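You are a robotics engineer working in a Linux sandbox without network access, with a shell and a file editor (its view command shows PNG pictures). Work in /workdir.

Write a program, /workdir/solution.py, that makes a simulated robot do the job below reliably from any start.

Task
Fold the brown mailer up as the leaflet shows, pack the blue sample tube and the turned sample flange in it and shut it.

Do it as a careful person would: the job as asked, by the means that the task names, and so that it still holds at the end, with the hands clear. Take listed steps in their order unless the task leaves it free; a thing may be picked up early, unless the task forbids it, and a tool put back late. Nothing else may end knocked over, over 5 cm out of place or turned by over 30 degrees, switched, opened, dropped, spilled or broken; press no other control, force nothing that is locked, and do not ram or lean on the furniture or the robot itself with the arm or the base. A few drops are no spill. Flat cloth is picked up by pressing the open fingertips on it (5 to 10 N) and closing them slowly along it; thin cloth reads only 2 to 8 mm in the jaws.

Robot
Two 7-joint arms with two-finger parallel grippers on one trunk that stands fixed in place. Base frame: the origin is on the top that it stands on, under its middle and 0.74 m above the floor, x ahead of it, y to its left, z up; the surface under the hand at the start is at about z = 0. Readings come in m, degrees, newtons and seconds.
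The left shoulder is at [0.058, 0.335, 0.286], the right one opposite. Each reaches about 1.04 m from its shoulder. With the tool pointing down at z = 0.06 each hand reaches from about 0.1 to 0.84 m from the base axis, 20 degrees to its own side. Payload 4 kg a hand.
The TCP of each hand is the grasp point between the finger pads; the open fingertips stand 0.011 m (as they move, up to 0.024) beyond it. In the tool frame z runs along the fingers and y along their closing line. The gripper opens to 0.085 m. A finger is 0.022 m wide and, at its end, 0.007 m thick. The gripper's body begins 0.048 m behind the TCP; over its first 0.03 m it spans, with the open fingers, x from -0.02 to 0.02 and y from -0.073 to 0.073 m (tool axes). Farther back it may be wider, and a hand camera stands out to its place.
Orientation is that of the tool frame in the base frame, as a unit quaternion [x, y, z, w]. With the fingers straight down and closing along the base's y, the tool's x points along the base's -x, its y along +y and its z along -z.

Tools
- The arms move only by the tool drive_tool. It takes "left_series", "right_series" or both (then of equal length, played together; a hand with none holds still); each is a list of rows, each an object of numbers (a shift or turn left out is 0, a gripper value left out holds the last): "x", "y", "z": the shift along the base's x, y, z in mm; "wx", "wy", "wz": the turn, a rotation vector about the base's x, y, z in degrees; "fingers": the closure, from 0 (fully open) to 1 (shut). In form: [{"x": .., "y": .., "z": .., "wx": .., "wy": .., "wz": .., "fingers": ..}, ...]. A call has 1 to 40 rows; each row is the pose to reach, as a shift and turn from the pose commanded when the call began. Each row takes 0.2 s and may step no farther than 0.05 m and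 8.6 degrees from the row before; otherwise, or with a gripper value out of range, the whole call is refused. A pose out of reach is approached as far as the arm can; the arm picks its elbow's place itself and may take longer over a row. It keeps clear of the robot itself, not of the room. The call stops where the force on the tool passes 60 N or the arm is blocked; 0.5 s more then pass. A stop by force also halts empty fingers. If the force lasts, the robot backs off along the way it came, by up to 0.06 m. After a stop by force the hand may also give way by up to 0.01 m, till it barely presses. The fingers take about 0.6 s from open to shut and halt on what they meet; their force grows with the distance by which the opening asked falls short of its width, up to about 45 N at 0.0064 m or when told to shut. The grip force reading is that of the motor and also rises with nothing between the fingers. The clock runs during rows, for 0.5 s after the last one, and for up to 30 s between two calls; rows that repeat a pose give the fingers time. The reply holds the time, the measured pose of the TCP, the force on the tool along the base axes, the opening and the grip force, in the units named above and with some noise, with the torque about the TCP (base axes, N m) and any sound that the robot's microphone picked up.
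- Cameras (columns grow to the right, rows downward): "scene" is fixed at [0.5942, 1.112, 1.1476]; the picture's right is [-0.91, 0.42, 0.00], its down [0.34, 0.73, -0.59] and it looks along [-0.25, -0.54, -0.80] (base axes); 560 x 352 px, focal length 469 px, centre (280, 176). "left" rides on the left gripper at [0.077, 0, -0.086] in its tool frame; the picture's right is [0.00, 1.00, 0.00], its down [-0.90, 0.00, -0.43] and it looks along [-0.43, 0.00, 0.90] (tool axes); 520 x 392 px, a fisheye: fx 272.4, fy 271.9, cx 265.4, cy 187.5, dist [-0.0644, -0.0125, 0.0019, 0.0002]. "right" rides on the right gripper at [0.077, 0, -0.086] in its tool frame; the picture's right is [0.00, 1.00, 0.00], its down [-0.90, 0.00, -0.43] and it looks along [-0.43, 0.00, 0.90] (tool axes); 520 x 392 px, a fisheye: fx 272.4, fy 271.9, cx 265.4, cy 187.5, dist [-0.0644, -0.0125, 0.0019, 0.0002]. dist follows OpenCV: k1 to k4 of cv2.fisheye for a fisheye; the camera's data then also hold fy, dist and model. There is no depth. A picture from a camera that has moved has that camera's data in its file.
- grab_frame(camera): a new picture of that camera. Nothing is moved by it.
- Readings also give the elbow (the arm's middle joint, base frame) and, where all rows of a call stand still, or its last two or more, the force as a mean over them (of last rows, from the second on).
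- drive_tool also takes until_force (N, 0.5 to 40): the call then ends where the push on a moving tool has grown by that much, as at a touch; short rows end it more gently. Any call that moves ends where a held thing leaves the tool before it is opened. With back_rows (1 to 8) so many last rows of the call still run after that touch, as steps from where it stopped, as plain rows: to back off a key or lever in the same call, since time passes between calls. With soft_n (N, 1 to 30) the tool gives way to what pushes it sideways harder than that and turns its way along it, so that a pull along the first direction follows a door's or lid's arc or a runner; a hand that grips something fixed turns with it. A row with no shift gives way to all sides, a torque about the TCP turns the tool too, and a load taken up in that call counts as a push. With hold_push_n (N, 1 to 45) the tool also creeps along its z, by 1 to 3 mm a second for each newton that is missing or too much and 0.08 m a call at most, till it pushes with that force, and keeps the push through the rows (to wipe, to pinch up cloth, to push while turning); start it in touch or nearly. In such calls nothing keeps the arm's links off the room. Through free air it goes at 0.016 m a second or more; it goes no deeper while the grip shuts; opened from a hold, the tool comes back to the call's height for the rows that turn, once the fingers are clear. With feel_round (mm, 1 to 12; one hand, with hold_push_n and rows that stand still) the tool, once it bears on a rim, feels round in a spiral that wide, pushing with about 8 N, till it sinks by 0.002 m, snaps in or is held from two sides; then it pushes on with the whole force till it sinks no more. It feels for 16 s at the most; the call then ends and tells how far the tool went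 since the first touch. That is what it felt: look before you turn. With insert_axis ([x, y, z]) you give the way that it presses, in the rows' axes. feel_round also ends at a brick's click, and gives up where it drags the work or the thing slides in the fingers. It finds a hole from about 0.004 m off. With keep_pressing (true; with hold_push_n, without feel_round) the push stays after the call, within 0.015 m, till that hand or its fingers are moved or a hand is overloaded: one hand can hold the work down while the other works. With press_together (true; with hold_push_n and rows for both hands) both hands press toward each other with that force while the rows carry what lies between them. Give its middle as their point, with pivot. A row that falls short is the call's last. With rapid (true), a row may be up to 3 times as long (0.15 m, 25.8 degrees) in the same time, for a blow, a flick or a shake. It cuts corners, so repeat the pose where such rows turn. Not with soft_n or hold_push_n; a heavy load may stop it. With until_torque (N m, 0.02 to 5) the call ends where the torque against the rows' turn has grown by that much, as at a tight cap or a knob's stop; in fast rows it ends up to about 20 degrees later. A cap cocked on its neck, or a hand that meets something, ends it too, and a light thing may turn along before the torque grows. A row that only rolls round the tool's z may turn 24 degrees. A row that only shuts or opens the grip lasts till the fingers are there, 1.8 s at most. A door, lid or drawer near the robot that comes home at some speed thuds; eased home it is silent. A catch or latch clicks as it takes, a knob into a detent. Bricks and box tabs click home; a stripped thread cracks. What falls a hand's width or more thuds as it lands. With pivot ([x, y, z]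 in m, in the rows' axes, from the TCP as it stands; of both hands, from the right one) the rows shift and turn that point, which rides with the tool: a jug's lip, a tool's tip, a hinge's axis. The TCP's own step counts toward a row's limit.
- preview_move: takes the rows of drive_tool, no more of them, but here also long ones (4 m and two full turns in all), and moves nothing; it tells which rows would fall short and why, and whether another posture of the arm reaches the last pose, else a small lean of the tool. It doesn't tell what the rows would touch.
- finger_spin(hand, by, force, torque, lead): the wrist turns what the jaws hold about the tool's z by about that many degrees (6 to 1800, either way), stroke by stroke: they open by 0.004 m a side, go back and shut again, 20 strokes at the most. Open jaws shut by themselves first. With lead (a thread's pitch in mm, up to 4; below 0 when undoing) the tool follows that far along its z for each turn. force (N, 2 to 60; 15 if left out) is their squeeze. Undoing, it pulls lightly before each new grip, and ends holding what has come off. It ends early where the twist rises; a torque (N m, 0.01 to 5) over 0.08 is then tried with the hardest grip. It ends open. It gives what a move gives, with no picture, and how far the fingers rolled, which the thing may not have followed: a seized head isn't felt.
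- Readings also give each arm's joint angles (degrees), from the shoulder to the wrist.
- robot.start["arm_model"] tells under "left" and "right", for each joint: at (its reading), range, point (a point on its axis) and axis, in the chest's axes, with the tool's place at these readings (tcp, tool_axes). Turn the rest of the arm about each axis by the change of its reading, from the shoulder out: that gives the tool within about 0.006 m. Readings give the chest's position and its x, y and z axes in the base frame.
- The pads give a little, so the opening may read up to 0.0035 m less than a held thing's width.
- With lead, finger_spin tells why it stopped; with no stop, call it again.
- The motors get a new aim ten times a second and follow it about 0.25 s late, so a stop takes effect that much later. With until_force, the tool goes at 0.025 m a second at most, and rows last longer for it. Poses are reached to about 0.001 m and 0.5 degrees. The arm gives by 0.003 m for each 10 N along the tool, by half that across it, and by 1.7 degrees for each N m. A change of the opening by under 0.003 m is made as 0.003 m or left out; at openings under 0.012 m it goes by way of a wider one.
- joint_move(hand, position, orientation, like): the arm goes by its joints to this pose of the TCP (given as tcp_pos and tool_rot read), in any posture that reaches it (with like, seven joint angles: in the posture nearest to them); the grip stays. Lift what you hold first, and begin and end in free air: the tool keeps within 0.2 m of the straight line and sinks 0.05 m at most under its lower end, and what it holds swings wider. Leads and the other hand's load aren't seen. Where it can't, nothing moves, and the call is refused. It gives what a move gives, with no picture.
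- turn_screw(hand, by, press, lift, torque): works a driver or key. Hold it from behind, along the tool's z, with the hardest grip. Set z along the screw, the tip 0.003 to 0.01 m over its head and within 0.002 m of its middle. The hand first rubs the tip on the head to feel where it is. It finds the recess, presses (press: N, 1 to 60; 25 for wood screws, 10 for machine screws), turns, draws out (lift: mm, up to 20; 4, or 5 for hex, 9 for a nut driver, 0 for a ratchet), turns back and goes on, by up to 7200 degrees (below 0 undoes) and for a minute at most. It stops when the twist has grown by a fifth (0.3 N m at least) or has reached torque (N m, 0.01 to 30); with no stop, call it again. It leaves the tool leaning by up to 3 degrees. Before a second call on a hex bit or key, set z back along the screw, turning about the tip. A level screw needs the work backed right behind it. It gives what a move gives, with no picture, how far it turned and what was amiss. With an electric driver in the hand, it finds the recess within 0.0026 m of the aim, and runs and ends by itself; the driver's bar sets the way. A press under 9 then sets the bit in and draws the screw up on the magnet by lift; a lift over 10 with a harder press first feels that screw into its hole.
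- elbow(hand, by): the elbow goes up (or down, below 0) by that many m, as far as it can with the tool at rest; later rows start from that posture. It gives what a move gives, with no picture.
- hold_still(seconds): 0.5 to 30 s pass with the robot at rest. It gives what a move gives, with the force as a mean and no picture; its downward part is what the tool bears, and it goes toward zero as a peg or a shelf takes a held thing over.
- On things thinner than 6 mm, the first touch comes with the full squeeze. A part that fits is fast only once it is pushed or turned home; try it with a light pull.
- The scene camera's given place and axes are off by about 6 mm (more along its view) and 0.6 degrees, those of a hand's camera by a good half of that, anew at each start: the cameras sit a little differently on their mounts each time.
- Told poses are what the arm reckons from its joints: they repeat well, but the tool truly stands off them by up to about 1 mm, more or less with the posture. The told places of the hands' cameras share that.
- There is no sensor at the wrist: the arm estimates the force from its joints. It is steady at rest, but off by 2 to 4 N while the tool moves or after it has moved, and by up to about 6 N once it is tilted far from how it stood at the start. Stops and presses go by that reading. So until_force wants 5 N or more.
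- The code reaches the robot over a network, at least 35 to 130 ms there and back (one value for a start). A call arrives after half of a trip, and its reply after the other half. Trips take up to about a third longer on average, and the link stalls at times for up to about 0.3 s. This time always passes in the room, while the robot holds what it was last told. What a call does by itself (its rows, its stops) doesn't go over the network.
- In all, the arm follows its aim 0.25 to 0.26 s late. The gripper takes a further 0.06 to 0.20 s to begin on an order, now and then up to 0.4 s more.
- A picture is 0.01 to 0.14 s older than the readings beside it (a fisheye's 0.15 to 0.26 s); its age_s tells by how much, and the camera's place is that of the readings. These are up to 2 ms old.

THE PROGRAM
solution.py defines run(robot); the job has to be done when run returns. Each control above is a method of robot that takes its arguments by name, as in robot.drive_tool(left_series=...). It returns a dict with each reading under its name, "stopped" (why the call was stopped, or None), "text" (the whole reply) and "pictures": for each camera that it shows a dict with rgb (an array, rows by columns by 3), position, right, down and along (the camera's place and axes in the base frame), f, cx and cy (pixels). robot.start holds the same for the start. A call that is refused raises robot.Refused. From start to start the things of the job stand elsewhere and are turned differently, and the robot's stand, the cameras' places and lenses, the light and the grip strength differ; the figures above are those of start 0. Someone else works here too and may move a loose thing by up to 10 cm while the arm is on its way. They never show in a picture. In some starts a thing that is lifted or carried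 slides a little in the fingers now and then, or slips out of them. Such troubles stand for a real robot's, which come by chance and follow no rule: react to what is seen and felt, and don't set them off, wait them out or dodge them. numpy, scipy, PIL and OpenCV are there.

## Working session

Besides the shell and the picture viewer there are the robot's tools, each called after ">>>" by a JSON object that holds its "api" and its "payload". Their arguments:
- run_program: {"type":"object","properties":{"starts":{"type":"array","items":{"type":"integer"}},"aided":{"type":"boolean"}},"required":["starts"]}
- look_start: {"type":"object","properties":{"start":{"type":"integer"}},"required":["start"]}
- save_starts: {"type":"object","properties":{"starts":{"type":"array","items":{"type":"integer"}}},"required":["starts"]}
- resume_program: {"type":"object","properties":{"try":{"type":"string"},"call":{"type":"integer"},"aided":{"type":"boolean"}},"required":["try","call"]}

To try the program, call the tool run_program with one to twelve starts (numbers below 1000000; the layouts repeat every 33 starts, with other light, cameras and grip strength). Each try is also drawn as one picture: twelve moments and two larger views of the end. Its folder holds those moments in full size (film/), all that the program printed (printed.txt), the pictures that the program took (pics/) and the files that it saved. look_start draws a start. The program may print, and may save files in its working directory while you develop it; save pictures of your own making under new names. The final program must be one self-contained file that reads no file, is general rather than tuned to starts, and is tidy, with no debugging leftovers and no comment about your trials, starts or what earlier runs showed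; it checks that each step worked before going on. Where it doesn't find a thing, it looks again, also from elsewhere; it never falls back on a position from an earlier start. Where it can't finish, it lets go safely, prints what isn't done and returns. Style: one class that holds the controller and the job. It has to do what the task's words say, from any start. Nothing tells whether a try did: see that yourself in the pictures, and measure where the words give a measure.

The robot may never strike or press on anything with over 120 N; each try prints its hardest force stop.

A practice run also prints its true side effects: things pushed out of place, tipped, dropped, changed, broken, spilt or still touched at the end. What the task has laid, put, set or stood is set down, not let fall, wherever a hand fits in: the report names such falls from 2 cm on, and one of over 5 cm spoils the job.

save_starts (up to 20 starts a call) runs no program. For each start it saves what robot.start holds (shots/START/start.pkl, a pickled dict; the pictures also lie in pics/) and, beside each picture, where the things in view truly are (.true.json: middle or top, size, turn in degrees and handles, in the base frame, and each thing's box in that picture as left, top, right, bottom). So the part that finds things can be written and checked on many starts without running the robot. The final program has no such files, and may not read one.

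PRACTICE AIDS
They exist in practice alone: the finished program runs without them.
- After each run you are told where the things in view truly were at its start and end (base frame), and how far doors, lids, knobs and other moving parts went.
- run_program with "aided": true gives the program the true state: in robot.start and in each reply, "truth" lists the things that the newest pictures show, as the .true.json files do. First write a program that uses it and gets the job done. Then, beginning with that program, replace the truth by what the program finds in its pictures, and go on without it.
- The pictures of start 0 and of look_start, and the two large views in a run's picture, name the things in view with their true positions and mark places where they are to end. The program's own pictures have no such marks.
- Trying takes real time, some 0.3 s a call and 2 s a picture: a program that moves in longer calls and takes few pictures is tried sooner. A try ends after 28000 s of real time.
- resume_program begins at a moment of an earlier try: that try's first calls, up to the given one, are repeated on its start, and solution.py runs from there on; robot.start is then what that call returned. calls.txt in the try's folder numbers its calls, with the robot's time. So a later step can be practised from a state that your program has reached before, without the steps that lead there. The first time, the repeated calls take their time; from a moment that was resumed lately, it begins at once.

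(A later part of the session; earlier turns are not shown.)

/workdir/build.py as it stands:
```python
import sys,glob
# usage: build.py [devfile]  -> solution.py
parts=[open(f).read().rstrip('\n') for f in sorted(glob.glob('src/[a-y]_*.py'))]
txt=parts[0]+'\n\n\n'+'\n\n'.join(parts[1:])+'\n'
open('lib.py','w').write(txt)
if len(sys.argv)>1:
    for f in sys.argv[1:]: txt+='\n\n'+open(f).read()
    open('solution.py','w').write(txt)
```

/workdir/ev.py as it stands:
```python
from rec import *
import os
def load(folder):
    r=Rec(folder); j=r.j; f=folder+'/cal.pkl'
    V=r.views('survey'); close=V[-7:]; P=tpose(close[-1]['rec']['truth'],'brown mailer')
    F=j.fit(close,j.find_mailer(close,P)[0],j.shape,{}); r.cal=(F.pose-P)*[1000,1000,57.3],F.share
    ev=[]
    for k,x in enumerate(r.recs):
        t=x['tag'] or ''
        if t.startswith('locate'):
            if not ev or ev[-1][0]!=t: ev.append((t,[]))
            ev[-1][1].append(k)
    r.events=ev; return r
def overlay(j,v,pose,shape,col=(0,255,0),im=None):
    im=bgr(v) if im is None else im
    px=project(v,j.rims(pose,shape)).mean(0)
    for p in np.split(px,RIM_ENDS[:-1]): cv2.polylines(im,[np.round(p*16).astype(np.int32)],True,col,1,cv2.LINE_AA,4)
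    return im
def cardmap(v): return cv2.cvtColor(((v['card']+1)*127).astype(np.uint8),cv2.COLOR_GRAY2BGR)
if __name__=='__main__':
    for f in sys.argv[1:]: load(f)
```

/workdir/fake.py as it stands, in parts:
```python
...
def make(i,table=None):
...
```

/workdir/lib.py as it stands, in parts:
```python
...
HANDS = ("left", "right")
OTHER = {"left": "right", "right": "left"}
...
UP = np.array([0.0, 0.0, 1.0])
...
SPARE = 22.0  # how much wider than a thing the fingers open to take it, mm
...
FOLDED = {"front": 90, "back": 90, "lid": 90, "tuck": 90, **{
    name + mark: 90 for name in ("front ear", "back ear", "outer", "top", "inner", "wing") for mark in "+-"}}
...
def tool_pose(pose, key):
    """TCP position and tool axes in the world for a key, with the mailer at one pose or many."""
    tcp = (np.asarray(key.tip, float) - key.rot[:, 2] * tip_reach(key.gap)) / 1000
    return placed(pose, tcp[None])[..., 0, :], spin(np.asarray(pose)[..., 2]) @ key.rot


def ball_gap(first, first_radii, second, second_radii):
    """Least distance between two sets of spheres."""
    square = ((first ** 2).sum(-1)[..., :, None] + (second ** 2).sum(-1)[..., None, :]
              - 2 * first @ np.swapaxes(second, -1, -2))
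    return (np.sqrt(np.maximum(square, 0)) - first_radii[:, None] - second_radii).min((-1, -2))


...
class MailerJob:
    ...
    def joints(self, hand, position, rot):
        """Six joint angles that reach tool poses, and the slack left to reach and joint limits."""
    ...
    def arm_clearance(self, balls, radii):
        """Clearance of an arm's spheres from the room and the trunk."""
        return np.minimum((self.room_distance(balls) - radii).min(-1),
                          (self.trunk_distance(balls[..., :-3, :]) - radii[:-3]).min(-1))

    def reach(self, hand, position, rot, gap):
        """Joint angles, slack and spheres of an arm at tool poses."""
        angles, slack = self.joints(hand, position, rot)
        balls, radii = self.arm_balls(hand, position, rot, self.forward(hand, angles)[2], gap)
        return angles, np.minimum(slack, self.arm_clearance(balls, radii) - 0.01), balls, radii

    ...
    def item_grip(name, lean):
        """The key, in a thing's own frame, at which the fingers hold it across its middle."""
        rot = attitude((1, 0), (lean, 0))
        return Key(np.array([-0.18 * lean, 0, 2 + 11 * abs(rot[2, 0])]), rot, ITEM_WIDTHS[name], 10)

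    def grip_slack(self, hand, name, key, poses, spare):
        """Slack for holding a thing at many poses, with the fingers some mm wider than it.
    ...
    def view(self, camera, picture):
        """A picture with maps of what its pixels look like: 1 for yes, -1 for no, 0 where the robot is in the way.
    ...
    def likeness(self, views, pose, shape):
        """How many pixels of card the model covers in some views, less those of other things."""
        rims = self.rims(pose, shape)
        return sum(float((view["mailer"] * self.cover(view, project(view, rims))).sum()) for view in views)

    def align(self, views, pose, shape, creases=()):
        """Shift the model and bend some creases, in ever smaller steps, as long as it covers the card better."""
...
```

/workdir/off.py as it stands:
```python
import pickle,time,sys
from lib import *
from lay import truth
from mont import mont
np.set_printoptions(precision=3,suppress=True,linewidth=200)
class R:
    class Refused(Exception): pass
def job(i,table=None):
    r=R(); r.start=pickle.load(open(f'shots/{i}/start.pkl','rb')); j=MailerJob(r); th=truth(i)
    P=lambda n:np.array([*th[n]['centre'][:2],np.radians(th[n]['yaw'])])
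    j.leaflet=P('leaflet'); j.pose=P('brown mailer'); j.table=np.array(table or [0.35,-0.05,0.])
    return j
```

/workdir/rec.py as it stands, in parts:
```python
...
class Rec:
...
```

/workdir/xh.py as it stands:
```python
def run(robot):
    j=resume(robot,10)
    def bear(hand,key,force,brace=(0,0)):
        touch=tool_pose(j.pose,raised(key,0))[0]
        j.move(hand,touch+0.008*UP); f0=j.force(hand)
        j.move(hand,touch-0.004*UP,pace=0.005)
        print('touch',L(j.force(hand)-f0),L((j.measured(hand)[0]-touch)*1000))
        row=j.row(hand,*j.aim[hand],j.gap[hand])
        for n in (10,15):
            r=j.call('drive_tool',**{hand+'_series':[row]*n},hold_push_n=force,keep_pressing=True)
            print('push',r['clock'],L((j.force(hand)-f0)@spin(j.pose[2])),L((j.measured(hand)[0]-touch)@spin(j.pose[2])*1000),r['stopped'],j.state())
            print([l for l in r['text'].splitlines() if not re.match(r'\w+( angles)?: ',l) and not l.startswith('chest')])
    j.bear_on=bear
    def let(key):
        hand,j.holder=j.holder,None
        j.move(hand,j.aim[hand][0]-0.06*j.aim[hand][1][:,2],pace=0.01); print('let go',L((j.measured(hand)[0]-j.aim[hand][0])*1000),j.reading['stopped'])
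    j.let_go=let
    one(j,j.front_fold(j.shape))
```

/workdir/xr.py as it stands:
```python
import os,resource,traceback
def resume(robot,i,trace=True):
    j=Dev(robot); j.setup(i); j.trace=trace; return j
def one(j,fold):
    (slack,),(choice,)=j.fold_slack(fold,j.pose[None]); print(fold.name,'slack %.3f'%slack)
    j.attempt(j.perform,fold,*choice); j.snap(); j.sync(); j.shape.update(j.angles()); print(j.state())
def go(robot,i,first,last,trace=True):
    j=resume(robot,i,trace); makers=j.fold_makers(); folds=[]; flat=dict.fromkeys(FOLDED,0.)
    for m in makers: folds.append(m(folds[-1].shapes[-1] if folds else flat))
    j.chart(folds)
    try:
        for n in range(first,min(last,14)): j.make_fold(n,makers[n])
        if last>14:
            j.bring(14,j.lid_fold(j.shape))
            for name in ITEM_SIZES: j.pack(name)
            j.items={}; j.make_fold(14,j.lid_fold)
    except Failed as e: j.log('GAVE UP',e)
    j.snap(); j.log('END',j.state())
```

```bash
cd /workdir && ls runs/067_start10 runs/067_start10/pics; cat t24.py; cat fake.py | head -70; cat sim.py | head -60
```

```text
runs/067_start10:
calls.txt
film
film.png
log.txt
pics
printed.txt
solution.py
steps.txt
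view001.pkl

runs/067_start10/pics:
096_scene.json
096_scene.png
097_left.json
097_left.png
098_right.json
098_right.png
099_scene.json
099_scene.png
112_right.json
112_right.png
114_scene.json
114_scene.png
from ev import *
for s in sys.argv[1:]:
    r=load(f'runs/065_start{s}'); j=r.j; rows=[]; ims=[]
    for k,x in enumerate(r.recs):
        if x['tag']!='glance': continue
        V=[r.view(k)]; p0=x['pose']; T=x['shape']
        pose,_,score=j.align(V,p0,T); l0=j.likeness(V,p0,T); cov=j.cover(V[0],project(V[0],j.rims(p0,T))); n=float((cov*V[0]['seen']).sum())
        sh=np.linalg.norm((pose-p0)*[1,1,.15])*1000
        rows.append((k+1,sh,score-l0,l0,n))
        if sh>12 and len(ims)<2: ims.append(np.hstack([overlay(j,V[0],pose,T,(0,0,255),overlay(j,V[0],p0,T)),cardmap(V[0])]))
    print(s,len(rows),[tuple(int(v) for v in x) for x in rows if x[1]>7])
    if ims: cv2.imwrite(f'/tmp/gl{s}.png',np.vstack(ims[:1]))
"""kinematic stand-in for offline planning tests"""
from off import *
from kin import Arm
class Fake:
    class Refused(Exception): pass
    def __init__(s,i):
        s.start=pickle.load(open(f'shots/{i}/start.pkl','rb')); st=s.start
        s.arm={h:Arm(st['arm_model'][h],np.array(st['chest position'])) for h in HANDS}
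        s.q={h:np.radians(st[h+'_joint angles']) for h in HANDS}
        s.cmd={h:(np.array(st[h+'_tcp_pos']),Rotation.from_quat(st[h+'_tool_rot']).as_matrix()) for h in HANDS}
        s.gap={h:85. for h in HANDS}; s.t=0; s.width=0; s.worst=0; s.job=None; s.warn=[]
    def ik(s,h,p,R,n=3):
        a=s.arm[h]; q=s.q[h]
        for _ in range(n):
            x,Q,P,A=a.fk(q); e=np.r_[p-x,Rotation.from_matrix(R@Q.T).as_rotvec()]; J=np.r_[np.cross(A,x-P).T,A.T]
            q=q+J.T@np.linalg.solve(J@J.T+1e-6*np.eye(6),e)
        over=np.maximum(q-a.lim[:,1],a.lim[:,0]-q)
        if over.max()>0: s.warn.append((round(s.t),h,int(over.argmax())+1,round(np.degrees(over.max()))))
        s.q[h]=q
    def reply(s):
        r={'clock':s.t,'stopped':None,'text':''}
        for h in HANDS:
            p,R=s.cmd[h]; deep=max(0,0.002+0.011*abs(R[2,0])-(p+R[:,2]*tip_reach(s.gap[h])/1000)[2])
            r[h+'_tcp_pos']=p+max(deep-0.005,0)*UP; r[h+'_tool_rot']=Rotation.from_matrix(R).as_quat(); r[h+'_wrist_force']=[0,0,3000*deep]
            r[h+'_opening']=max(s.gap[h],s.width)/1000; r[h+'_finger_force']=20.; r[h+'_joint angles']=np.degrees(s.q[h]); r[h+'_elbow']=s.arm[h].fk(s.q[h])[2][3]
        return r
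    def drive_tool(s,**kw):
        for h in HANDS:
            rows=kw.get(h+'_series')
            if not rows: continue
            assert 1<=len(rows)<=40; p0,R0=s.cmd[h]
            for r in rows:
                p=p0+np.array([r['x'],r['y'],r['z']])/1000; R=Rotation.from_rotvec([r['wx'],r['wy'],r['wz']],degrees=True).as_matrix()@R0
                assert np.linalg.norm(p-s.cmd[h][0])<=0.05 and Rotation.from_matrix(R@s.cmd[h][1].T).magnitude()<=np.radians(8.6)
                s.ik(h,p,R,2); s.cmd[h]=(p,R); s.gap[h]=85*(1-r['fingers'])
            n=len(rows)
        s.t+=0.2*n+0.6; return s.reply()
    def hold_still(s,seconds): s.t+=seconds; return s.reply()
    def canon(s,h):
        a=s.job.joints(h,*s.cmd[h])[0]; side=1 if h=='left' else -1
        s.q[h]=np.array([-side*a[0],a[1],0,a[2],side*a[3],a[4],side*a[5]]); s.ik(h,*s.cmd[h])
    def elbow(s,hand,by): s.canon(hand); s.t+=1.5; return s.reply()
    def joint_move(s,hand,position,orientation,like):
        q=np.radians(like); s.t+=0.7+np.degrees(np.abs(q-s.q[hand]).max())/18; s.q[hand]=q; s.ik(hand,*s.cmd[hand],6); s.njm=getattr(s,'njm',0)+1; return s.reply()
class Off(MailerJob):
    verbose=True
    def log(s,*a):
        if s.verbose: print(f't{s.robot.t:.0f} c{time.process_time():.0f}',*a,flush=True)
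    def survey(s): pass
    def grab(s,c):
        if c=='scene': return None
        p,R=s.aim[c]; return {'axes':R@s.eye[c][1],'camera':c}
    def glance(s,h): pass
    def has_moved(s,*a): return False
    def locate(s,creases=()):
        V=[]
        for _ in range(2 if creases else 1): V+=s.look(placed(s.pose,card_points(s.shape,20,False)),V)
        if not V: s.log('NO VIEW')
    def refind(s,name,near,views=()): s.items.setdefault(name,near)
    def check_load(s,*a): pass
    def feel_edge(s,*a): pass
    def bear_on(s,hand,key,*force): s.move(hand,tool_pose(s.pose,key)[0])
    def opening(s,h): return max(3,s.gap[h])
    def back_off(s): s.log('BACK OFF'); super().back_off()
    def perform(s,f,w,k,h): s.log(f.name,w,'slack %.3f'%s.fold_slack(f,s.pose[None])[0][0]); s.clicks+=2; super().perform(f,w,k,h)
    def push(s,h,k,i,w,t): s.log('push' if i is not None else 'rub',h,np.round(k.tip),w[-1]); super().push(h,k,i,w,t); s.pose=s.pose+s.random.normal(size=3)*[0.001,0.001,0.003]*len(w)*1.2
    def lead(s,w): s.log('lead',w[-1]); super().lead(w)
    def transfer(s,n,h,k,a,t): s.log('set',n,h,k.rot[:,2],t,'in' if s.in_mailer(t) else '',L(local(s.pose,t*[1,1,0])*1000),round(np.degrees(wrap(t[2]-s.pose[2])))); return super().transfer(n,h,k,a,t)
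L=lambda v:','.join(str(int(x)) for x in np.round(v))
def make(i,table=None):
"""offline crash test of solution.py with drawn pictures: python sim.py START [failrate]"""
import sys,os,json,pickle,time,importlib.util,resource
from fake import *
SH={'front wall':'front','back wall':'back','lid':'lid','tuck flap':'tuck','left front ear':'front ear-','right front ear':'front ear+','left back ear':'back ear-','right back ear':'back ear+','left outer wall':'outer-','left wall top':'top-','left inner wall':'inner-','right outer wall':'outer+','right wall top':'top+','right inner wall':'inner+','left lid wing':'wing-','right lid wing':'wing+'}
NM={'tube':'blue sample tube','flange':'turned sample flange'}
class World(Fake):
    def __init__(s,i):
        super().__init__(i); th=truth(i); P=lambda n:np.array([*th[n]['centre'][:2],np.radians(th[n]['yaw'])])
        s.table=np.array(json.load(open('tables.json'))[str(i)]); s.pose=P('brown mailer'); s.leaflet=P('leaflet'); s.shape=dict.fromkeys(FOLDED,0.)
        s.items={k:P(n) for k,n in NM.items() if n in th}; s.items.setdefault('flange',np.array([0.009,0.189,0])); s.held=None
        s.rng=np.random.default_rng(i); s.pics=dict(s.start['pictures']); s.eye={}
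        for h in HANDS:
            p,R=s.cmd[h]; c,A=told_place(s.pics[h]); s.eye[h]=((c-p)@R,R.T@A)
        s.start={**s.start,'pictures':{c:s.draw(c) for c in s.pics},'truth':s.truth()}
    def truth(s):
        T=lambda n,p:{'name':n,'centre':[p[0],p[1],0.002],'yaw':round(float(np.degrees(p[2])),1)}
        return [T('brown mailer',s.pose),T('leaflet',s.leaflet)]+[T(NM[k],p) for k,p in s.items.items()]+[{'name':'brown mailer '+k,'now':s.shape[v]} for k,v in SH.items()]
    def reply(s):
        r=super().reply(); r['truth']=s.truth(); r['text']=''
        for h in HANDS: r[h+'_opening']=max(s.gap[h],ITEM_WIDTHS[s.held[1]]-1 if s.held and s.held[0]==h else 3)/1000
        for h in HANDS:
            p,R=s.cmd[h]; t=local(s.pose,p+R[:,2]*tip_reach(s.gap[h])/1000)
            if s.shape['outer+']>80 and 0.09<abs(t[0])<0.12 and abs(t[1])<0.05 and s.gap[h]>45: r[h+'_wrist_force']=[0,0,3000*max(0,0.065+0.011*abs(R[2,0])-t[2])]; r[h+'_tcp_pos']=p+max(0,0.06+0.011*abs(R[2,0])-t[2])*UP
        return r
    def drive_tool(s,**kw):
        super().drive_tool(**kw)
        for h in HANDS:
            p,R=s.cmd[h]; tip=p+R[:,2]*0.02
            for k,q in s.items.items():
                if not s.held and s.gap[h]<ITEM_WIDTHS[k]-3 and np.linalg.norm(tip-[q[0],q[1],0.01])<0.022: s.held=(h,k,(np.array([q[0],q[1],0.01])-p)@R,spin(q[2])[:,0]@R)
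            if s.held and s.held[0]==h:
                k=s.held[1]; c=p+R@s.held[2]; d=R@s.held[3]; s.items[k]=np.array([c[0],c[1],np.arctan2(d[1],d[0])])
                if s.gap[h]>ITEM_WIDTHS[k]+2: s.held=None
        return s.reply()
    def draw(s,c):
        pic=dict(s.pics[c])
        if c!='scene':
            p,R=s.cmd[c]; A=R@s.eye[c][1]; pic.update(position=p+R@s.eye[c][0],right=A[:,0],down=A[:,1],along=A[:,2])
        v={**pic,'axes':told_place(pic)[1],'position':np.array(pic['position'])}; d=rays(v,1)@v['axes'].T
        hit=v['position']+d*(v['position'][2]/np.maximum(-d[...,2],1e-3))[...,None]
        on=(np.abs(local(s.table,hit)[...,:2])<[0.4,0.7]).all(-1); im=np.where(on[...,None],np.uint8([58,60,62]),np.uint8([170,155,130])).copy()
        def poly(P,col,hull=False):
            q=np.round(np.clip(project(v,P),-3000,3000)*16).astype(np.int32); cv2.fillPoly(im,[cv2.convexHull(q) if hull else q],col,cv2.LINE_AA,4)
        a,u,_=box_rim(0.21,0.1485,0,0.02).T; poly(placed(s.leaflet,np.column_stack([a,0.453*(u+0.1485)-0.0965,0.891*(u+0.1485)])),(200,198,190))
        rims=MailerJob.rims(s.pose,s.shape); things=[]
        for n,r in zip(PANELS,np.split(rims,RIM_ENDS[:-1],axis=1)):
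            k=0.75+0.25*abs(panel_frames(s.shape)[n][0][2,2]); far=9 if r[...,2].max()<0.01 else np.linalg.norm(r.mean((0,1))-v['position'])
            things+=[(far,f,(165*k,122*k,75*k),False) for f in (r[0],r[1],r.mean(0))]
        for k,q in s.items.items():
            far=np.linalg.norm(q*[1,1,0]-v['position'])
            if k=='tube': things+=[(far,placed(q,np.vstack([box_rim(.055,.0095,z,.005) for z in(0,.019)])),(25,70,150),True),(far-1e-4,placed(q,box_rim(.04,.006,.019,.005)),(220,220,220),True)]
            else: things+=[(far,placed(q,np.vstack([circle(.026,0),circle(.026,.007),circle(.013,.018)])),(170,170,170),True),(far-1e-4,placed(q,circle(.006,.018)),(50,50,50),True)]
        for _,P,col,hull in sorted(things,key=lambda t:-t[0]): poly(P,col,hull)
        pic['rgb']=np.clip(im+s.rng.normal(size=im.shape[:2])[...,None]*1.5,0,255).astype(np.uint8); return pic
    def grab_frame(s,camera): s.t+=0.2; return {'truth':s.truth(),'pictures':{camera:s.draw(camera)}}
def main(i,rate=0.):
    w=World(i); sp=importlib.util.spec_from_file_location('sol','/workdir/solution.py'); m=importlib.util.module_from_spec(sp); sp.loader.exec_module(m); J=m.MailerJob
    os.makedirs(f'/tmp/sim{i}',exist_ok=True); os.chdir(f'/tmp/sim{i}'); os.system('rm -f *'); rng=w.rng
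    init,stroke,push,let_go,perform=J.__init__,J.stroke,J.push,J.let_go,J.perform; now={}
    def _init(s,r): init(s,r); w.job=s
```

```bash
cd /workdir && cat ev.py; sed -n 70,100p fake.py; cat > t28.py <<'E'
from ev import *
r=load('runs/067_start10'); j=r.j; x=r.recs[0]
V=[r.view(0)]; p0=x['pose']; T=x['shape']
pose,_,score=j.align(V,p0,T); print(pose-p0,score,j.likeness(V,p0,T),j.casts)
cv2.imwrite('/tmp/a.png',np.hstack([overlay(j,V[0],pose,T,(0,0,255),overlay(j,V[0],p0,T)),cardmap(V[0])]))
E
export OMP_NUM_THREADS=1; python t28.py
```

```text
from rec import *
import os
def load(folder):
    r=Rec(folder); j=r.j; f=folder+'/cal.pkl'
    V=r.views('survey'); close=V[-7:]; P=tpose(close[-1]['rec']['truth'],'brown mailer')
    F=j.fit(close,j.find_mailer(close,P)[0],j.shape,{}); r.cal=(F.pose-P)*[1000,1000,57.3],F.share
    ev=[]
    for k,x in enumerate(r.recs):
        t=x['tag'] or ''
        if t.startswith('locate'):
            if not ev or ev[-1][0]!=t: ev.append((t,[]))
            ev[-1][1].append(k)
    r.events=ev; return r
def overlay(j,v,pose,shape,col=(0,255,0),im=None):
    im=bgr(v) if im is None else im
    px=project(v,j.rims(pose,shape)).mean(0)
    for p in np.split(px,RIM_ENDS[:-1]): cv2.polylines(im,[np.round(p*16).astype(np.int32)],True,col,1,cv2.LINE_AA,4)
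    return im
def cardmap(v): return cv2.cvtColor(((v['card']+1)*127).astype(np.uint8),cv2.COLOR_GRAY2BGR)
if __name__=='__main__':
    for f in sys.argv[1:]: load(f)
def make(i,table=None):
    import json
    table=table or json.load(open('tables.json'))[str(i)]
    r=Fake(i); j=Off(r); r.job=j; th=truth(i)
    P=lambda n:np.array([*th[n]['centre'][:2],np.radians(th[n]['yaw'])])
    j.leaflet=P('leaflet'); j.pose=P('brown mailer'); j.table=np.array(table)
    j.clutter=np.maximum(np.linalg.norm(TABLE_CELLS-[0.19,0.56,0],axis=-1)-0.04,0)
    j.items={k:P(n) for k,n in (('tube','blue sample tube'),('flange','turned sample flange')) if n in th}
    j.items.setdefault('tube',composed(j.table,np.array([-0.1,0.42,1.]))); j.items.setdefault('flange',composed(j.table,np.array([-0.25,-0.3,1.])))
    for h in HANDS: j.straighten(h)
    return j
if __name__=='__main__':
    import resource
    for i in map(int,sys.argv[1:]):
        j=make(i); t0=time.process_time(); print('=====',i)
        try: j.work(); out='OK'
        except Failed as e: out='FAILED '+str(e)
        print('RESULT',i,out,'t%.0f cpu%.0f'%(j.robot.t,time.process_time()-t0),'rss',resource.getrusage(0).ru_maxrss//1000,'jm',j.robot.njm,j.robot.warn[:3],flush=True)Traceback (most recent call last):
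  File "/workdir/t28.py", line 2, in <module>
    r=load('runs/067_start10'); j=r.j; x=r.recs[0]
  File "/workdir/ev.py", line 5, in load
    V=r.views('survey'); close=V[-7:]; P=tpose(close[-1]['rec']['truth'],'brown mailer')
                                               ~~~~~^^^^
IndexError: list index out of range
```

```bash
cd /workdir && cat rec.py; cat > t28.py <<'E'
from ev import *
r=Rec('runs/067_start10'); j=r.j; x=r.recs[0]
V=[r.view(0)]; p0=x['pose']; T=x['shape']
pose,_,score=j.align(V,p0,T); print(pose-p0,score,j.likeness(V,p0,T),j.casts)
cv2.imwrite('/tmp/a.png',np.hstack([overlay(j,V[0],pose,T,(0,0,255),overlay(j,V[0],p0,T)),cardmap(V[0])]))
E
export OMP_NUM_THREADS=1; python t28.py
```

```text
from off import *
import glob,json
TAB=json.load(open('tables.json'))
class Rec:
    def __init__(s,folder):
        s.folder=folder; s.i=int(folder.split('start')[1].strip('/'))%33
        r=R(); r.start=pickle.load(open(f'shots/{s.i}/start.pkl','rb')); s.j=MailerJob(r)
        s.recs=[pickle.load(open(f,'rb')) for f in sorted(glob.glob(folder+'/view*.pkl'))]
        s.j.table=np.array(TAB[str(s.i)])
    def view(s,k):
        r=s.recs[k]; j=s.j; j.reading=r['reading']; j.gap=r['gap']
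        v=j.view(r['camera'],{**r['picture'],'rgb':cv2.imdecode(r['picture']['rgb'],1)}); v['rec']=r; return v
    def views(s,tag=None): return [s.view(k) for k,r in enumerate(s.recs) if tag is None or r['tag']==tag]
def tpose(th,n): t=th[n]; return np.array([*t['centre'][:2],np.radians(t['yaw'])])
SHORT={'front wall':'front','back wall':'back','lid':'lid','tuck flap':'tuck','left front ear':'front ear-','right front ear':'front ear+','left back ear':'back ear-','right back ear':'back ear+','left outer wall':'outer-','left wall top':'top-','left inner wall':'inner-','right outer wall':'outer+','right wall top':'top+','right inner wall':'inner+','left lid wing':'wing-','right lid wing':'wing+'}
def tshape(th): return {v:th['brown mailer '+k]['now'] for k,v in SHORT.items() if 'brown mailer '+k in th}
def bgr(v): return np.ascontiguousarray(v['rgb'][...,::-1])
[-0.085 -0.22  -0.24 ] -13419.0 -91194.0 {'right': np.float32(0.38866907)}
```

```bash
cd /workdir && sed -i 's/    j=resume(robot,10)/    j=resume(robot,10); j.glance=lambda h:None/' xh.py && python build.py dev.py xr.py xh.py && cat > t29.py <<'E'
from fake import *
for i in (13,17,25,26,28,32,18):
    j=make(i); name='flange'; j.shape=dict(FOLDED); j.pose=np.array([0.29,-0.145,-1.92])
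    print('==',i,j.items[name],j.shoulder)
    turns=np.arange(0,360,10); starts=j.items[name]+np.outer(np.radians(turns),UP)
    for hand in HANDS:
        out=[]
        for lean in (0,8,-8,16,-16,25,-25,33,-33,42,-42,50,-50):
            key=j.item_grip(name,lean); position,rot=tool_pose(starts,key)
            positions=position+np.array([0.0,0.07])[:,None,None]*UP; rots=np.array([rot,rot])
            ang,slack,balls,radii=j.reach(hand,positions,rots,key.gap+SPARE)
            sh=ball_gap(balls[...,8:,:],radii[8:],j.shoulder[OTHER[hand]][None],np.array([0.07])).min(0)
            js=j.joints(hand,positions,rots)[1].min(0); cl=j.arm_clearance(balls,radii).min(0)
            g=j.grip_slack(hand,name,key,starts,SPARE); k=np.argmax(np.minimum(js,cl+0.02))
            out.append((g.max(),lean,turns[k],js[k],cl[k],sh[k],np.degrees(ang[0,k]).round()))
        for o in sorted(out,key=lambda o:-min(o[3],o[4]+.02))[:3]: print(hand,'g %.3f lean %d turn %d js %.3f cl %.3f sh %.3f'%o[:6],o[6])
E
export OMP_NUM_THREADS=1; python build.py >/dev/null; python t29.py; python build.py dev.py xr.py xh.py
```

```text
== 13 [ 0.003 -0.095  0.367] {'left': array([0.06 , 0.33 , 0.286]), 'right': array([ 0.06 , -0.33 ,  0.286])}
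left g 0.001 lean -50 turn 110 js 0.042 cl -0.008 sh -0.011 [-80.  68.  66. -24.  91. 158.]
left g 0.001 lean 50 turn 290 js 0.085 cl -0.008 sh -0.011 [-80.  68.  66. -24.  91. -22.]
left g 0.001 lean -42 turn 110 js 0.043 cl -0.008 sh -0.010 [-82.  62.  74. -22.  82. 158.]
right g -0.000 lean -8 turn 210 js 0.007 cl -0.020 sh 0.268 [  96.   32.  139.   22.   15. -156.]
right g -0.002 lean 8 turn 20 js -0.000 cl -0.028 sh 0.259 [ 95.  32. 140.  28.  14.  27.]
right g -0.002 lean -16 turn 210 js 0.024 cl -0.029 sh 0.232 [  90.   35.  134.   24.   26. -163.]
== 17 [ 0.009 -0.243  1.309] {'left': array([0.06 , 0.33 , 0.286]), 'right': array([ 0.06 , -0.33 ,  0.286])}
left g 0.004 lean 50 turn 340 js 0.074 cl -0.003 sh 0.091 [ -77.   54.  118. -126.   45.   -8.]
left g 0.004 lean 42 turn 340 js 0.079 cl -0.003 sh 0.076 [ -80.   50.  115. -118.   33.  -20.]
left g 0.004 lean -42 turn 160 js 0.036 cl -0.003 sh 0.030 [ -80.   50.  115. -118.   33.  160.]
right g 0.006 lean 42 turn 350 js 0.035 cl 0.002 sh 0.257 [ 82.  48. 137.  19.  37.  -3.]
right g 0.004 lean 50 turn 340 js 0.050 cl -0.003 sh 0.256 [ 73.  54. 133.  20.  43.  -3.]
right g -0.002 lean 33 turn 350 js -0.004 cl 0.002 sh 0.290 [ 85.  42. 145.  24.  27.  -5.]
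== 25 [0.022 0.238 0.855] {'left': array([0.06 , 0.33 , 0.286]), 'right': array([ 0.06 , -0.33 ,  0.286])}
left g 0.006 lean 50 turn 250 js 0.066 cl 0.004 sh 0.238 [-75.  53. 131. -15.  46.   1.]
left g 0.006 lean 42 turn 250 js 0.038 cl 0.004 sh 0.262 [-77.  48. 137. -17.  38.   2.]
left g 0.004 lean 33 turn 240 js 0.007 cl -0.003 sh 0.278 [-86.  42. 142. -17.  29.   2.]
right g 0.006 lean 50 turn 250 js 0.024 cl 0.004 sh 0.099 [ 77.  53. 122. 135.  47.   4.]
right g 0.006 lean 42 turn 250 js 0.055 cl 0.004 sh 0.084 [ 80.  49. 118. 130.  33.  15.]
right g 0.006 lean 33 turn 250 js 0.025 cl 0.002 sh 0.066 [ 84.  46. 112. 109.  19.  40.]
== 26 [ 0.027 -0.228  2.985] {'left': array([0.06 , 0.33 , 0.286]), 'right': array([ 0.06 , -0.33 ,  0.286])}
left g 0.008 lean 42 turn 250 js 0.052 cl 0.012 sh 0.092 [ -79.   49.  120. -130.   34.  -13.]
left g 0.007 lean 50 turn 240 js 0.126 cl 0.007 sh 0.101 [ -72.   54.  117. -116.   46.  -10.]
left g 0.008 lean -42 turn 60 js 0.043 cl 0.007 sh 0.037 [ -76.   50.  115. -109.   35.  158.]
right g 0.008 lean 42 turn 250 js 0.049 cl 0.012 sh 0.254 [ 76.  48. 135.  16.  39.  -1.]
right g 0.007 lean 50 turn 240 js 0.066 cl 0.007 sh 0.262 [ 68.  53. 131.  18.  46.  -2.]
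right g 0.008 lean 33 turn 260 js 0.017 cl 0.002 sh 0.269 [ 85.  42. 141.  15.  31.  -1.]
== 28 [0.    0.175 3.107] {'left': array([0.06 , 0.33 , 0.286]), 'right': array([ 0.06 , -0.33 ,  0.286])}
left g 0.016 lean 50 turn 160 js 0.047 cl 0.017 sh 0.320 [-56.  54. 134. -38.  44.   6.]
left g 0.010 lean 42 turn 150 js 0.046 cl 0.015 sh 0.286 [-66.  48. 135. -36.  39.   3.]
left g 0.010 lean 33 turn 140 js 0.030 cl 0.019 sh 0.269 [-76.  42. 138. -34.  33.   0.]
right g 0.016 lean 33 turn 170 js 0.158 cl 0.026 sh 0.071 [ 77.  50. 100.  51.  44.  47.]
right g 0.016 lean -33 turn 350 js 0.128 cl 0.026 sh 0.046 [  77.   50.  100.   51.   44. -133.]
right g 0.016 lean 50 turn 170 js 0.220 cl 0.026 sh 0.099 [69. 58. 97. 63. 58. 29.]
== 32 [-0.005  0.22   0.995] {'left': array([0.06 , 0.33 , 0.286]), 'right': array([ 0.06 , -0.33 ,  0.286])}
left g 0.009 lean 50 turn 260 js 0.049 cl 0.016 sh 0.272 [-68.  54. 134. -28.  43.   5.]
left g 0.008 lean 42 turn 250 js 0.039 cl 0.006 sh 0.260 [-77.  48. 137. -26.  38.   3.]
left g 0.003 lean 33 turn 240 js 0.015 cl -0.008 sh 0.270 [-87.  42. 141. -26.  30.   2.]
right g 0.009 lean 50 turn 260 js 0.150 cl 0.016 sh 0.099 [ 73.  54. 115. 107.  46.  13.]
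right g 0.008 lean 42 turn 260 js 0.112 cl 0.014 sh 0.085 [ 77.  50. 113. 100.  36.  25.]
right g 0.010 lean -42 turn 80 js 0.054 cl 0.014 sh 0.051 [  77.   50.  113.  100.   36. -155.]
== 18 [-0.047  0.115  0.201] {'left': array([0.06 , 0.33 , 0.286]), 'right': array([ 0.06 , -0.33 ,  0.286])}
left g 0.003 lean -16 turn 140 js 0.011 cl -0.010 sh 0.280 [-97.  34. 142. -55.  18. 166.]
left g 0.001 lean 25 turn 330 js 0.009 cl -0.016 sh 0.277 [-85.  37. 142. -66.  25.  -1.]
left g 0.001 lean -25 turn 130 js 0.006 cl -0.016 sh 0.236 [-90.  38. 135. -41.  30. 168.]
right g 0.005 lean -50 turn 200 js 0.066 cl 0.000 sh 0.008 [  80.   65.   76.   36.   80. -151.]
right g 0.005 lean 50 turn 20 js 0.137 cl 0.000 sh 0.008 [80. 65. 76. 36. 80. 29.]
right g 0.005 lean 42 turn 20 js 0.155 cl -0.001 sh 0.005 [82. 60. 81. 33. 72. 31.]
```

>>> {"api": "resume_program", "payload": {"try": "runs/065_start10", "call": 79, "aided": true}}

```text
start 10: the program ran to its end; ended at 210 s after 32 calls; force stops 0; side effects: none; picture: runs/068_start10/film.png
truly, at the start (base frame, m): brown mailer middle [0.31, 0.385, 0.002], turned -156.0 degrees; blue sample tube middle [0.544, 0.576, 0.01], turned -81.0 degrees; brown mailer inside top [0.311, 0.382, 0.003], turned -156.0 degrees; turned sample flange middle [0.223, 0.1, 0.009], turned 7.0 degrees; brown mailer left front ear middle [0.389, 0.518, 0.002], turned to -0.0 degrees (shut 90.0, open 0.0); brown mailer left wall top middle [0.465, 0.454, 0.002], turned to 0.0 degrees (shut 90.0, open 0.0); brown mailer left inner wall middle [0.496, 0.468, 0.002], turned to 0.0 degrees (shut 90.0, open 0.0); brown mailer left outer wall middle [0.433, 0.44, 0.002], turned to -0.0 degrees (shut 90.0, open 0.0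); brown mailer tuck flap middle [0.417, 0.143, 0.002], turned to -0.0 degrees (shut 90.0, open 0.0); brown mailer right lid wing middle [0.277, 0.174, 0.002], turned to 0.0 degrees (shut 90.0, open 0.0); brown mailer left back ear middle [0.461, 0.355, 0.002], turned to 0.0 degrees (shut 90.0, open 0.0); brown mailer lid middle [0.382, 0.221, 0.002], turned to -0.0 degrees (shut 90.0, open 0.0); brown mailer front wall middle [0.273, 0.468, 0.002], turned to 0.0 degrees (shut 90.0, open 0.0); leaflet middle [0.638, 0.164, 0.133], turned -120.0 degrees; brown mailer right back ear middle [0.23, 0.253, 0.002], turned to 0.0 degrees (shut 90.0, open 0.0); brown mailer left lid wing middle [0.488, 0.268, 0.002], turned to 0.0 degrees (shut 90.0, open 0.0)
truly, at the end (base frame, m): brown mailer middle [0.328, 0.435, 0.002], turned -159.0 degrees; blue sample tube middle [0.719, 0.602, 0.01], turned 150.0 degrees; brown mailer inside top [0.329, 0.431, 0.003], turned -159.0 degrees; turned sample flange middle [0.223, 0.1, 0.009], turned 7.0 degrees; brown mailer back wall middle [0.361, 0.351, 0.002], turned to 0.0 degrees (shut 90.0, open 0.0); brown mailer right back ear middle [0.243, 0.306, 0.002], turned to 0.3 degrees (shut 90.0, open 0.0); brown mailer right outer wall middle [0.202, 0.386, 0.002], turned to 0.1 degrees (shut 90.0, open 0.0); brown mailer front wall middle [0.295, 0.519, 0.002], turned to 0.1 degrees (shut 90.0, open 0.0); brown mailer right wall top middle [0.17, 0.373, 0.002], turned to -0.0 degrees (shut 90.0, open 0.0); brown mailer lid middle [0.393, 0.268, 0.002], turned to -0.0 degrees (shut 90.0, open 0.0); brown mailer left front ear middle [0.413, 0.564, 0.002], turned to 0.3 degrees (shut 90.0, open 0.0); brown mailer right lid wing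 middle [0.286, 0.225, 0.002], turned to 0.3 degrees (shut 90.0, open 0.0); brown mailer right front ear middle [0.178, 0.472, 0.002], turned to 0.2 degrees (shut 90.0, open 0.0); brown mailer left outer wall middle [0.454, 0.484, 0.002], turned to 0.0 degrees (shut 90.0, open 0.0); brown mailer right inner wall middle [0.138, 0.361, 0.002], turned to 0.0 degrees (shut 90.0, open 0.0); brown mailer left back ear middle [0.478, 0.398, 0.002], turned to 0.4 degrees (shut 90.0, open 0.0)
truly, parts that move: brown mailer left front ear turns from 90 (shut) to 0 (open) degrees: -0 at the start, -0 to 0.3 on the way, 0.3 at the end; brown mailer left wall top turns from 90 (shut) to 0 (open) degrees: 0 at the start, 0 to 0 on the way, -0 at the end; brown mailer left inner wall turns from 90 (shut) to 0 (open) degrees: 0 at the start, 0 to 0 on the way, 0 at the end; brown mailer left outer wall turns from 90 (shut) to 0 (open) degrees: -0 at the start, -0 to 0.1 on the way, 0 at the end; brown mailer tuck flap turns from 90 (shut) to 0 (open) degrees: -0 at the start, -0 to 0.2 on the way, 0.2 at the end; brown mailer right lid wing turns from 90 (shut) to 0 (open) degrees: 0 at the start, 0 to 0.3 on the way, 0.3 at the end; brown mailer left back ear turns from 90 (shut) to 0 (open) degrees: 0 at the start, 0 to 0.4 on the way, 0.4 at the end; brown mailer lid turns from 90 (shut) to 0 (open) degrees: -0 at the start, -0.1 to -0 on the way, -0 at the end
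front wall slack 0.011
touch 1,-3,4 0,1,0
push 180.2 6,8,28 -12,-16,-4 None [0.331 0.436 0.002 -159.0 t0] o-=0 o+=0 t+=0 i+=0
['left_mean force: [0.04, -1.84, -0.89]', 'right_mean force: [-2.65, -9.33, 24.76]', 'right_still pressing with: 36', "right joints allow a turn about the tool's z of: [40.0, -360.0]"]
push 184.3 0,1,2 -24,-37,-29 stopped in row 15 (right hand): the arm was blocked; the commanded pose is now the measured one [0.330 0.438 0.001 -159.0 t0] o-=0 t-=-0 o+=0 t+=-0 i+=0
['left_mean force: [0.03, -1.66, -0.72]', 'right_mean force: [-1.09, -3.74, 27.08]', "right joints allow a turn about the tool's z of: [30.0, -360.0]", 'stops so far: 1', 'stopped in row 15 (right hand): the arm was blocked; the commanded pose is now the measured one']
[0.328 0.435 0.002 -159.0 t0] o-=0 t-=-0 o+=0 t+=-0 i+=0
```

```bash
cd /workdir; cat runs/065_start13/steps.txt | grep -v "^[0-9]* t[0-9]*       " | tail -22 | cut -c1-200; python - <<'E'
import json,glob
t=json.load(open(glob.glob('shots/13/pics/*scene.true.json')[0]))
for x in (t if isinstance(t,list) else t.get('things',t)):
    if 'flange' in str(x)[:60]: print(x)
E
ls runs/065_start13/pics | tail -12
```

```text
816 t1422 transfer flange left -77,0,-64 [ 0.002 -0.095  5.404] [ 0.175 -0.141  0.   ]
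838 t1464   refind flange [ 0.176 -0.141  0.   ] err 0,0,0
843 t1470   at 6,-7,4  | err -1,-1,0  sh0.92 v161-163
843 t1470 transfer flange left 0,0,-100 [ 0.176 -0.141  0.   ] [ 0.262  0.041 -2.049]
897 t1583 TROUBLE the flange is not to be found None
902 t1590   at 1,1,0  | err 0,0,0  sh0.94 v181-183
902 t1590 transfer flange left -21,0,-98 [0.266 0.235 0.   ] [ 0.263  0.041 -2.047]
921 t1626 TROUBLE the flange is not to be found None
926 t1629   at 0,0,0  | err -1,-1,0  sh0.88 v193-195
926 t1629 transfer flange left -21,0,-98 [0.266 0.235 0.   ] [ 0.262  0.041 -2.051]
948 t1675 TROUBLE the flange is not to be found None
954 t1686   at 1,1,0  | err 0,1,0  sh0.92 v205-207
954 t1686 transfer flange left -21,0,-98 [0.266 0.235 0.   ] [ 0.262  0.039 -2.047]
974 t1723 TROUBLE the flange is not to be found None
979 t1729   at 0,-1,0  | err -1,-1,0  sh0.93 v217-219
979 t1729 transfer flange left -21,0,-98 [0.266 0.235 0.   ] [ 0.262  0.041 -2.044]
1002 t1774 TROUBLE the flange is not to be found None
1008 t1779   at 1,1,0  | err -1,1,0  sh0.92 v229-231
1008 t1779 transfer flange left -21,0,-98 [0.266 0.235 0.   ] [ 0.261  0.039 -2.05 ]
1027 t1814 TROUBLE the flange is not to be found None
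1032 t1818   at 1,-1,0  | err 0,-1,0  sh0.93 v241-243
1032 t1818 FAILED the flange cannot be put into the mailer [0.281 0.023 0.002 -27.0 t0] f=89 b=90 lid=-32 tuck=59 fe-=90 fe+=90 be-=90 be+=90 o-=90 t-=91 i-=88 o+=90 t+=84 i+=95 w-=73 w+=84
{'name': 'turned sample flange', 'centre': [0.003, -0.095, 0.009], 'size': [0.052, 0.052, 0.018], 'yaw': 21.0, 'tilt': 0, 'foot_top_z': [0.0, 0.018], 'box': [342, 127, 358, 140]}
985_right.json
985_right.png
988_left.json
988_left.png
990_left.json
990_left.png
994_left.json
994_left.png
996_right.json
996_right.png
999_right.json
999_right.png
```

```bash
cd /workdir; python - <<'E'
import pickle,glob,cv2,numpy as np
ims=[]
for f in sorted(glob.glob('runs/065_start13/view*.pkl')):
    r=pickle.load(open(f,'rb'))
    if 816<=r['call']<=832 or (r['tag']=='refind flange' and r['call']<100):
        print(f,r['call'],r['tag'],r['camera'])
        ims.append(cv2.imdecode(r['picture']['rgb'],1)[...,::-1][:352,:520])
cv2.imwrite('/tmp/a.png',np.hstack(ims[:3]))
E
```

```text
runs/065_start13/view015.pkl 33 refind flange right
runs/065_start13/view158.pkl 816 locate 809  scene
runs/065_start13/view159.pkl 821 None left
```

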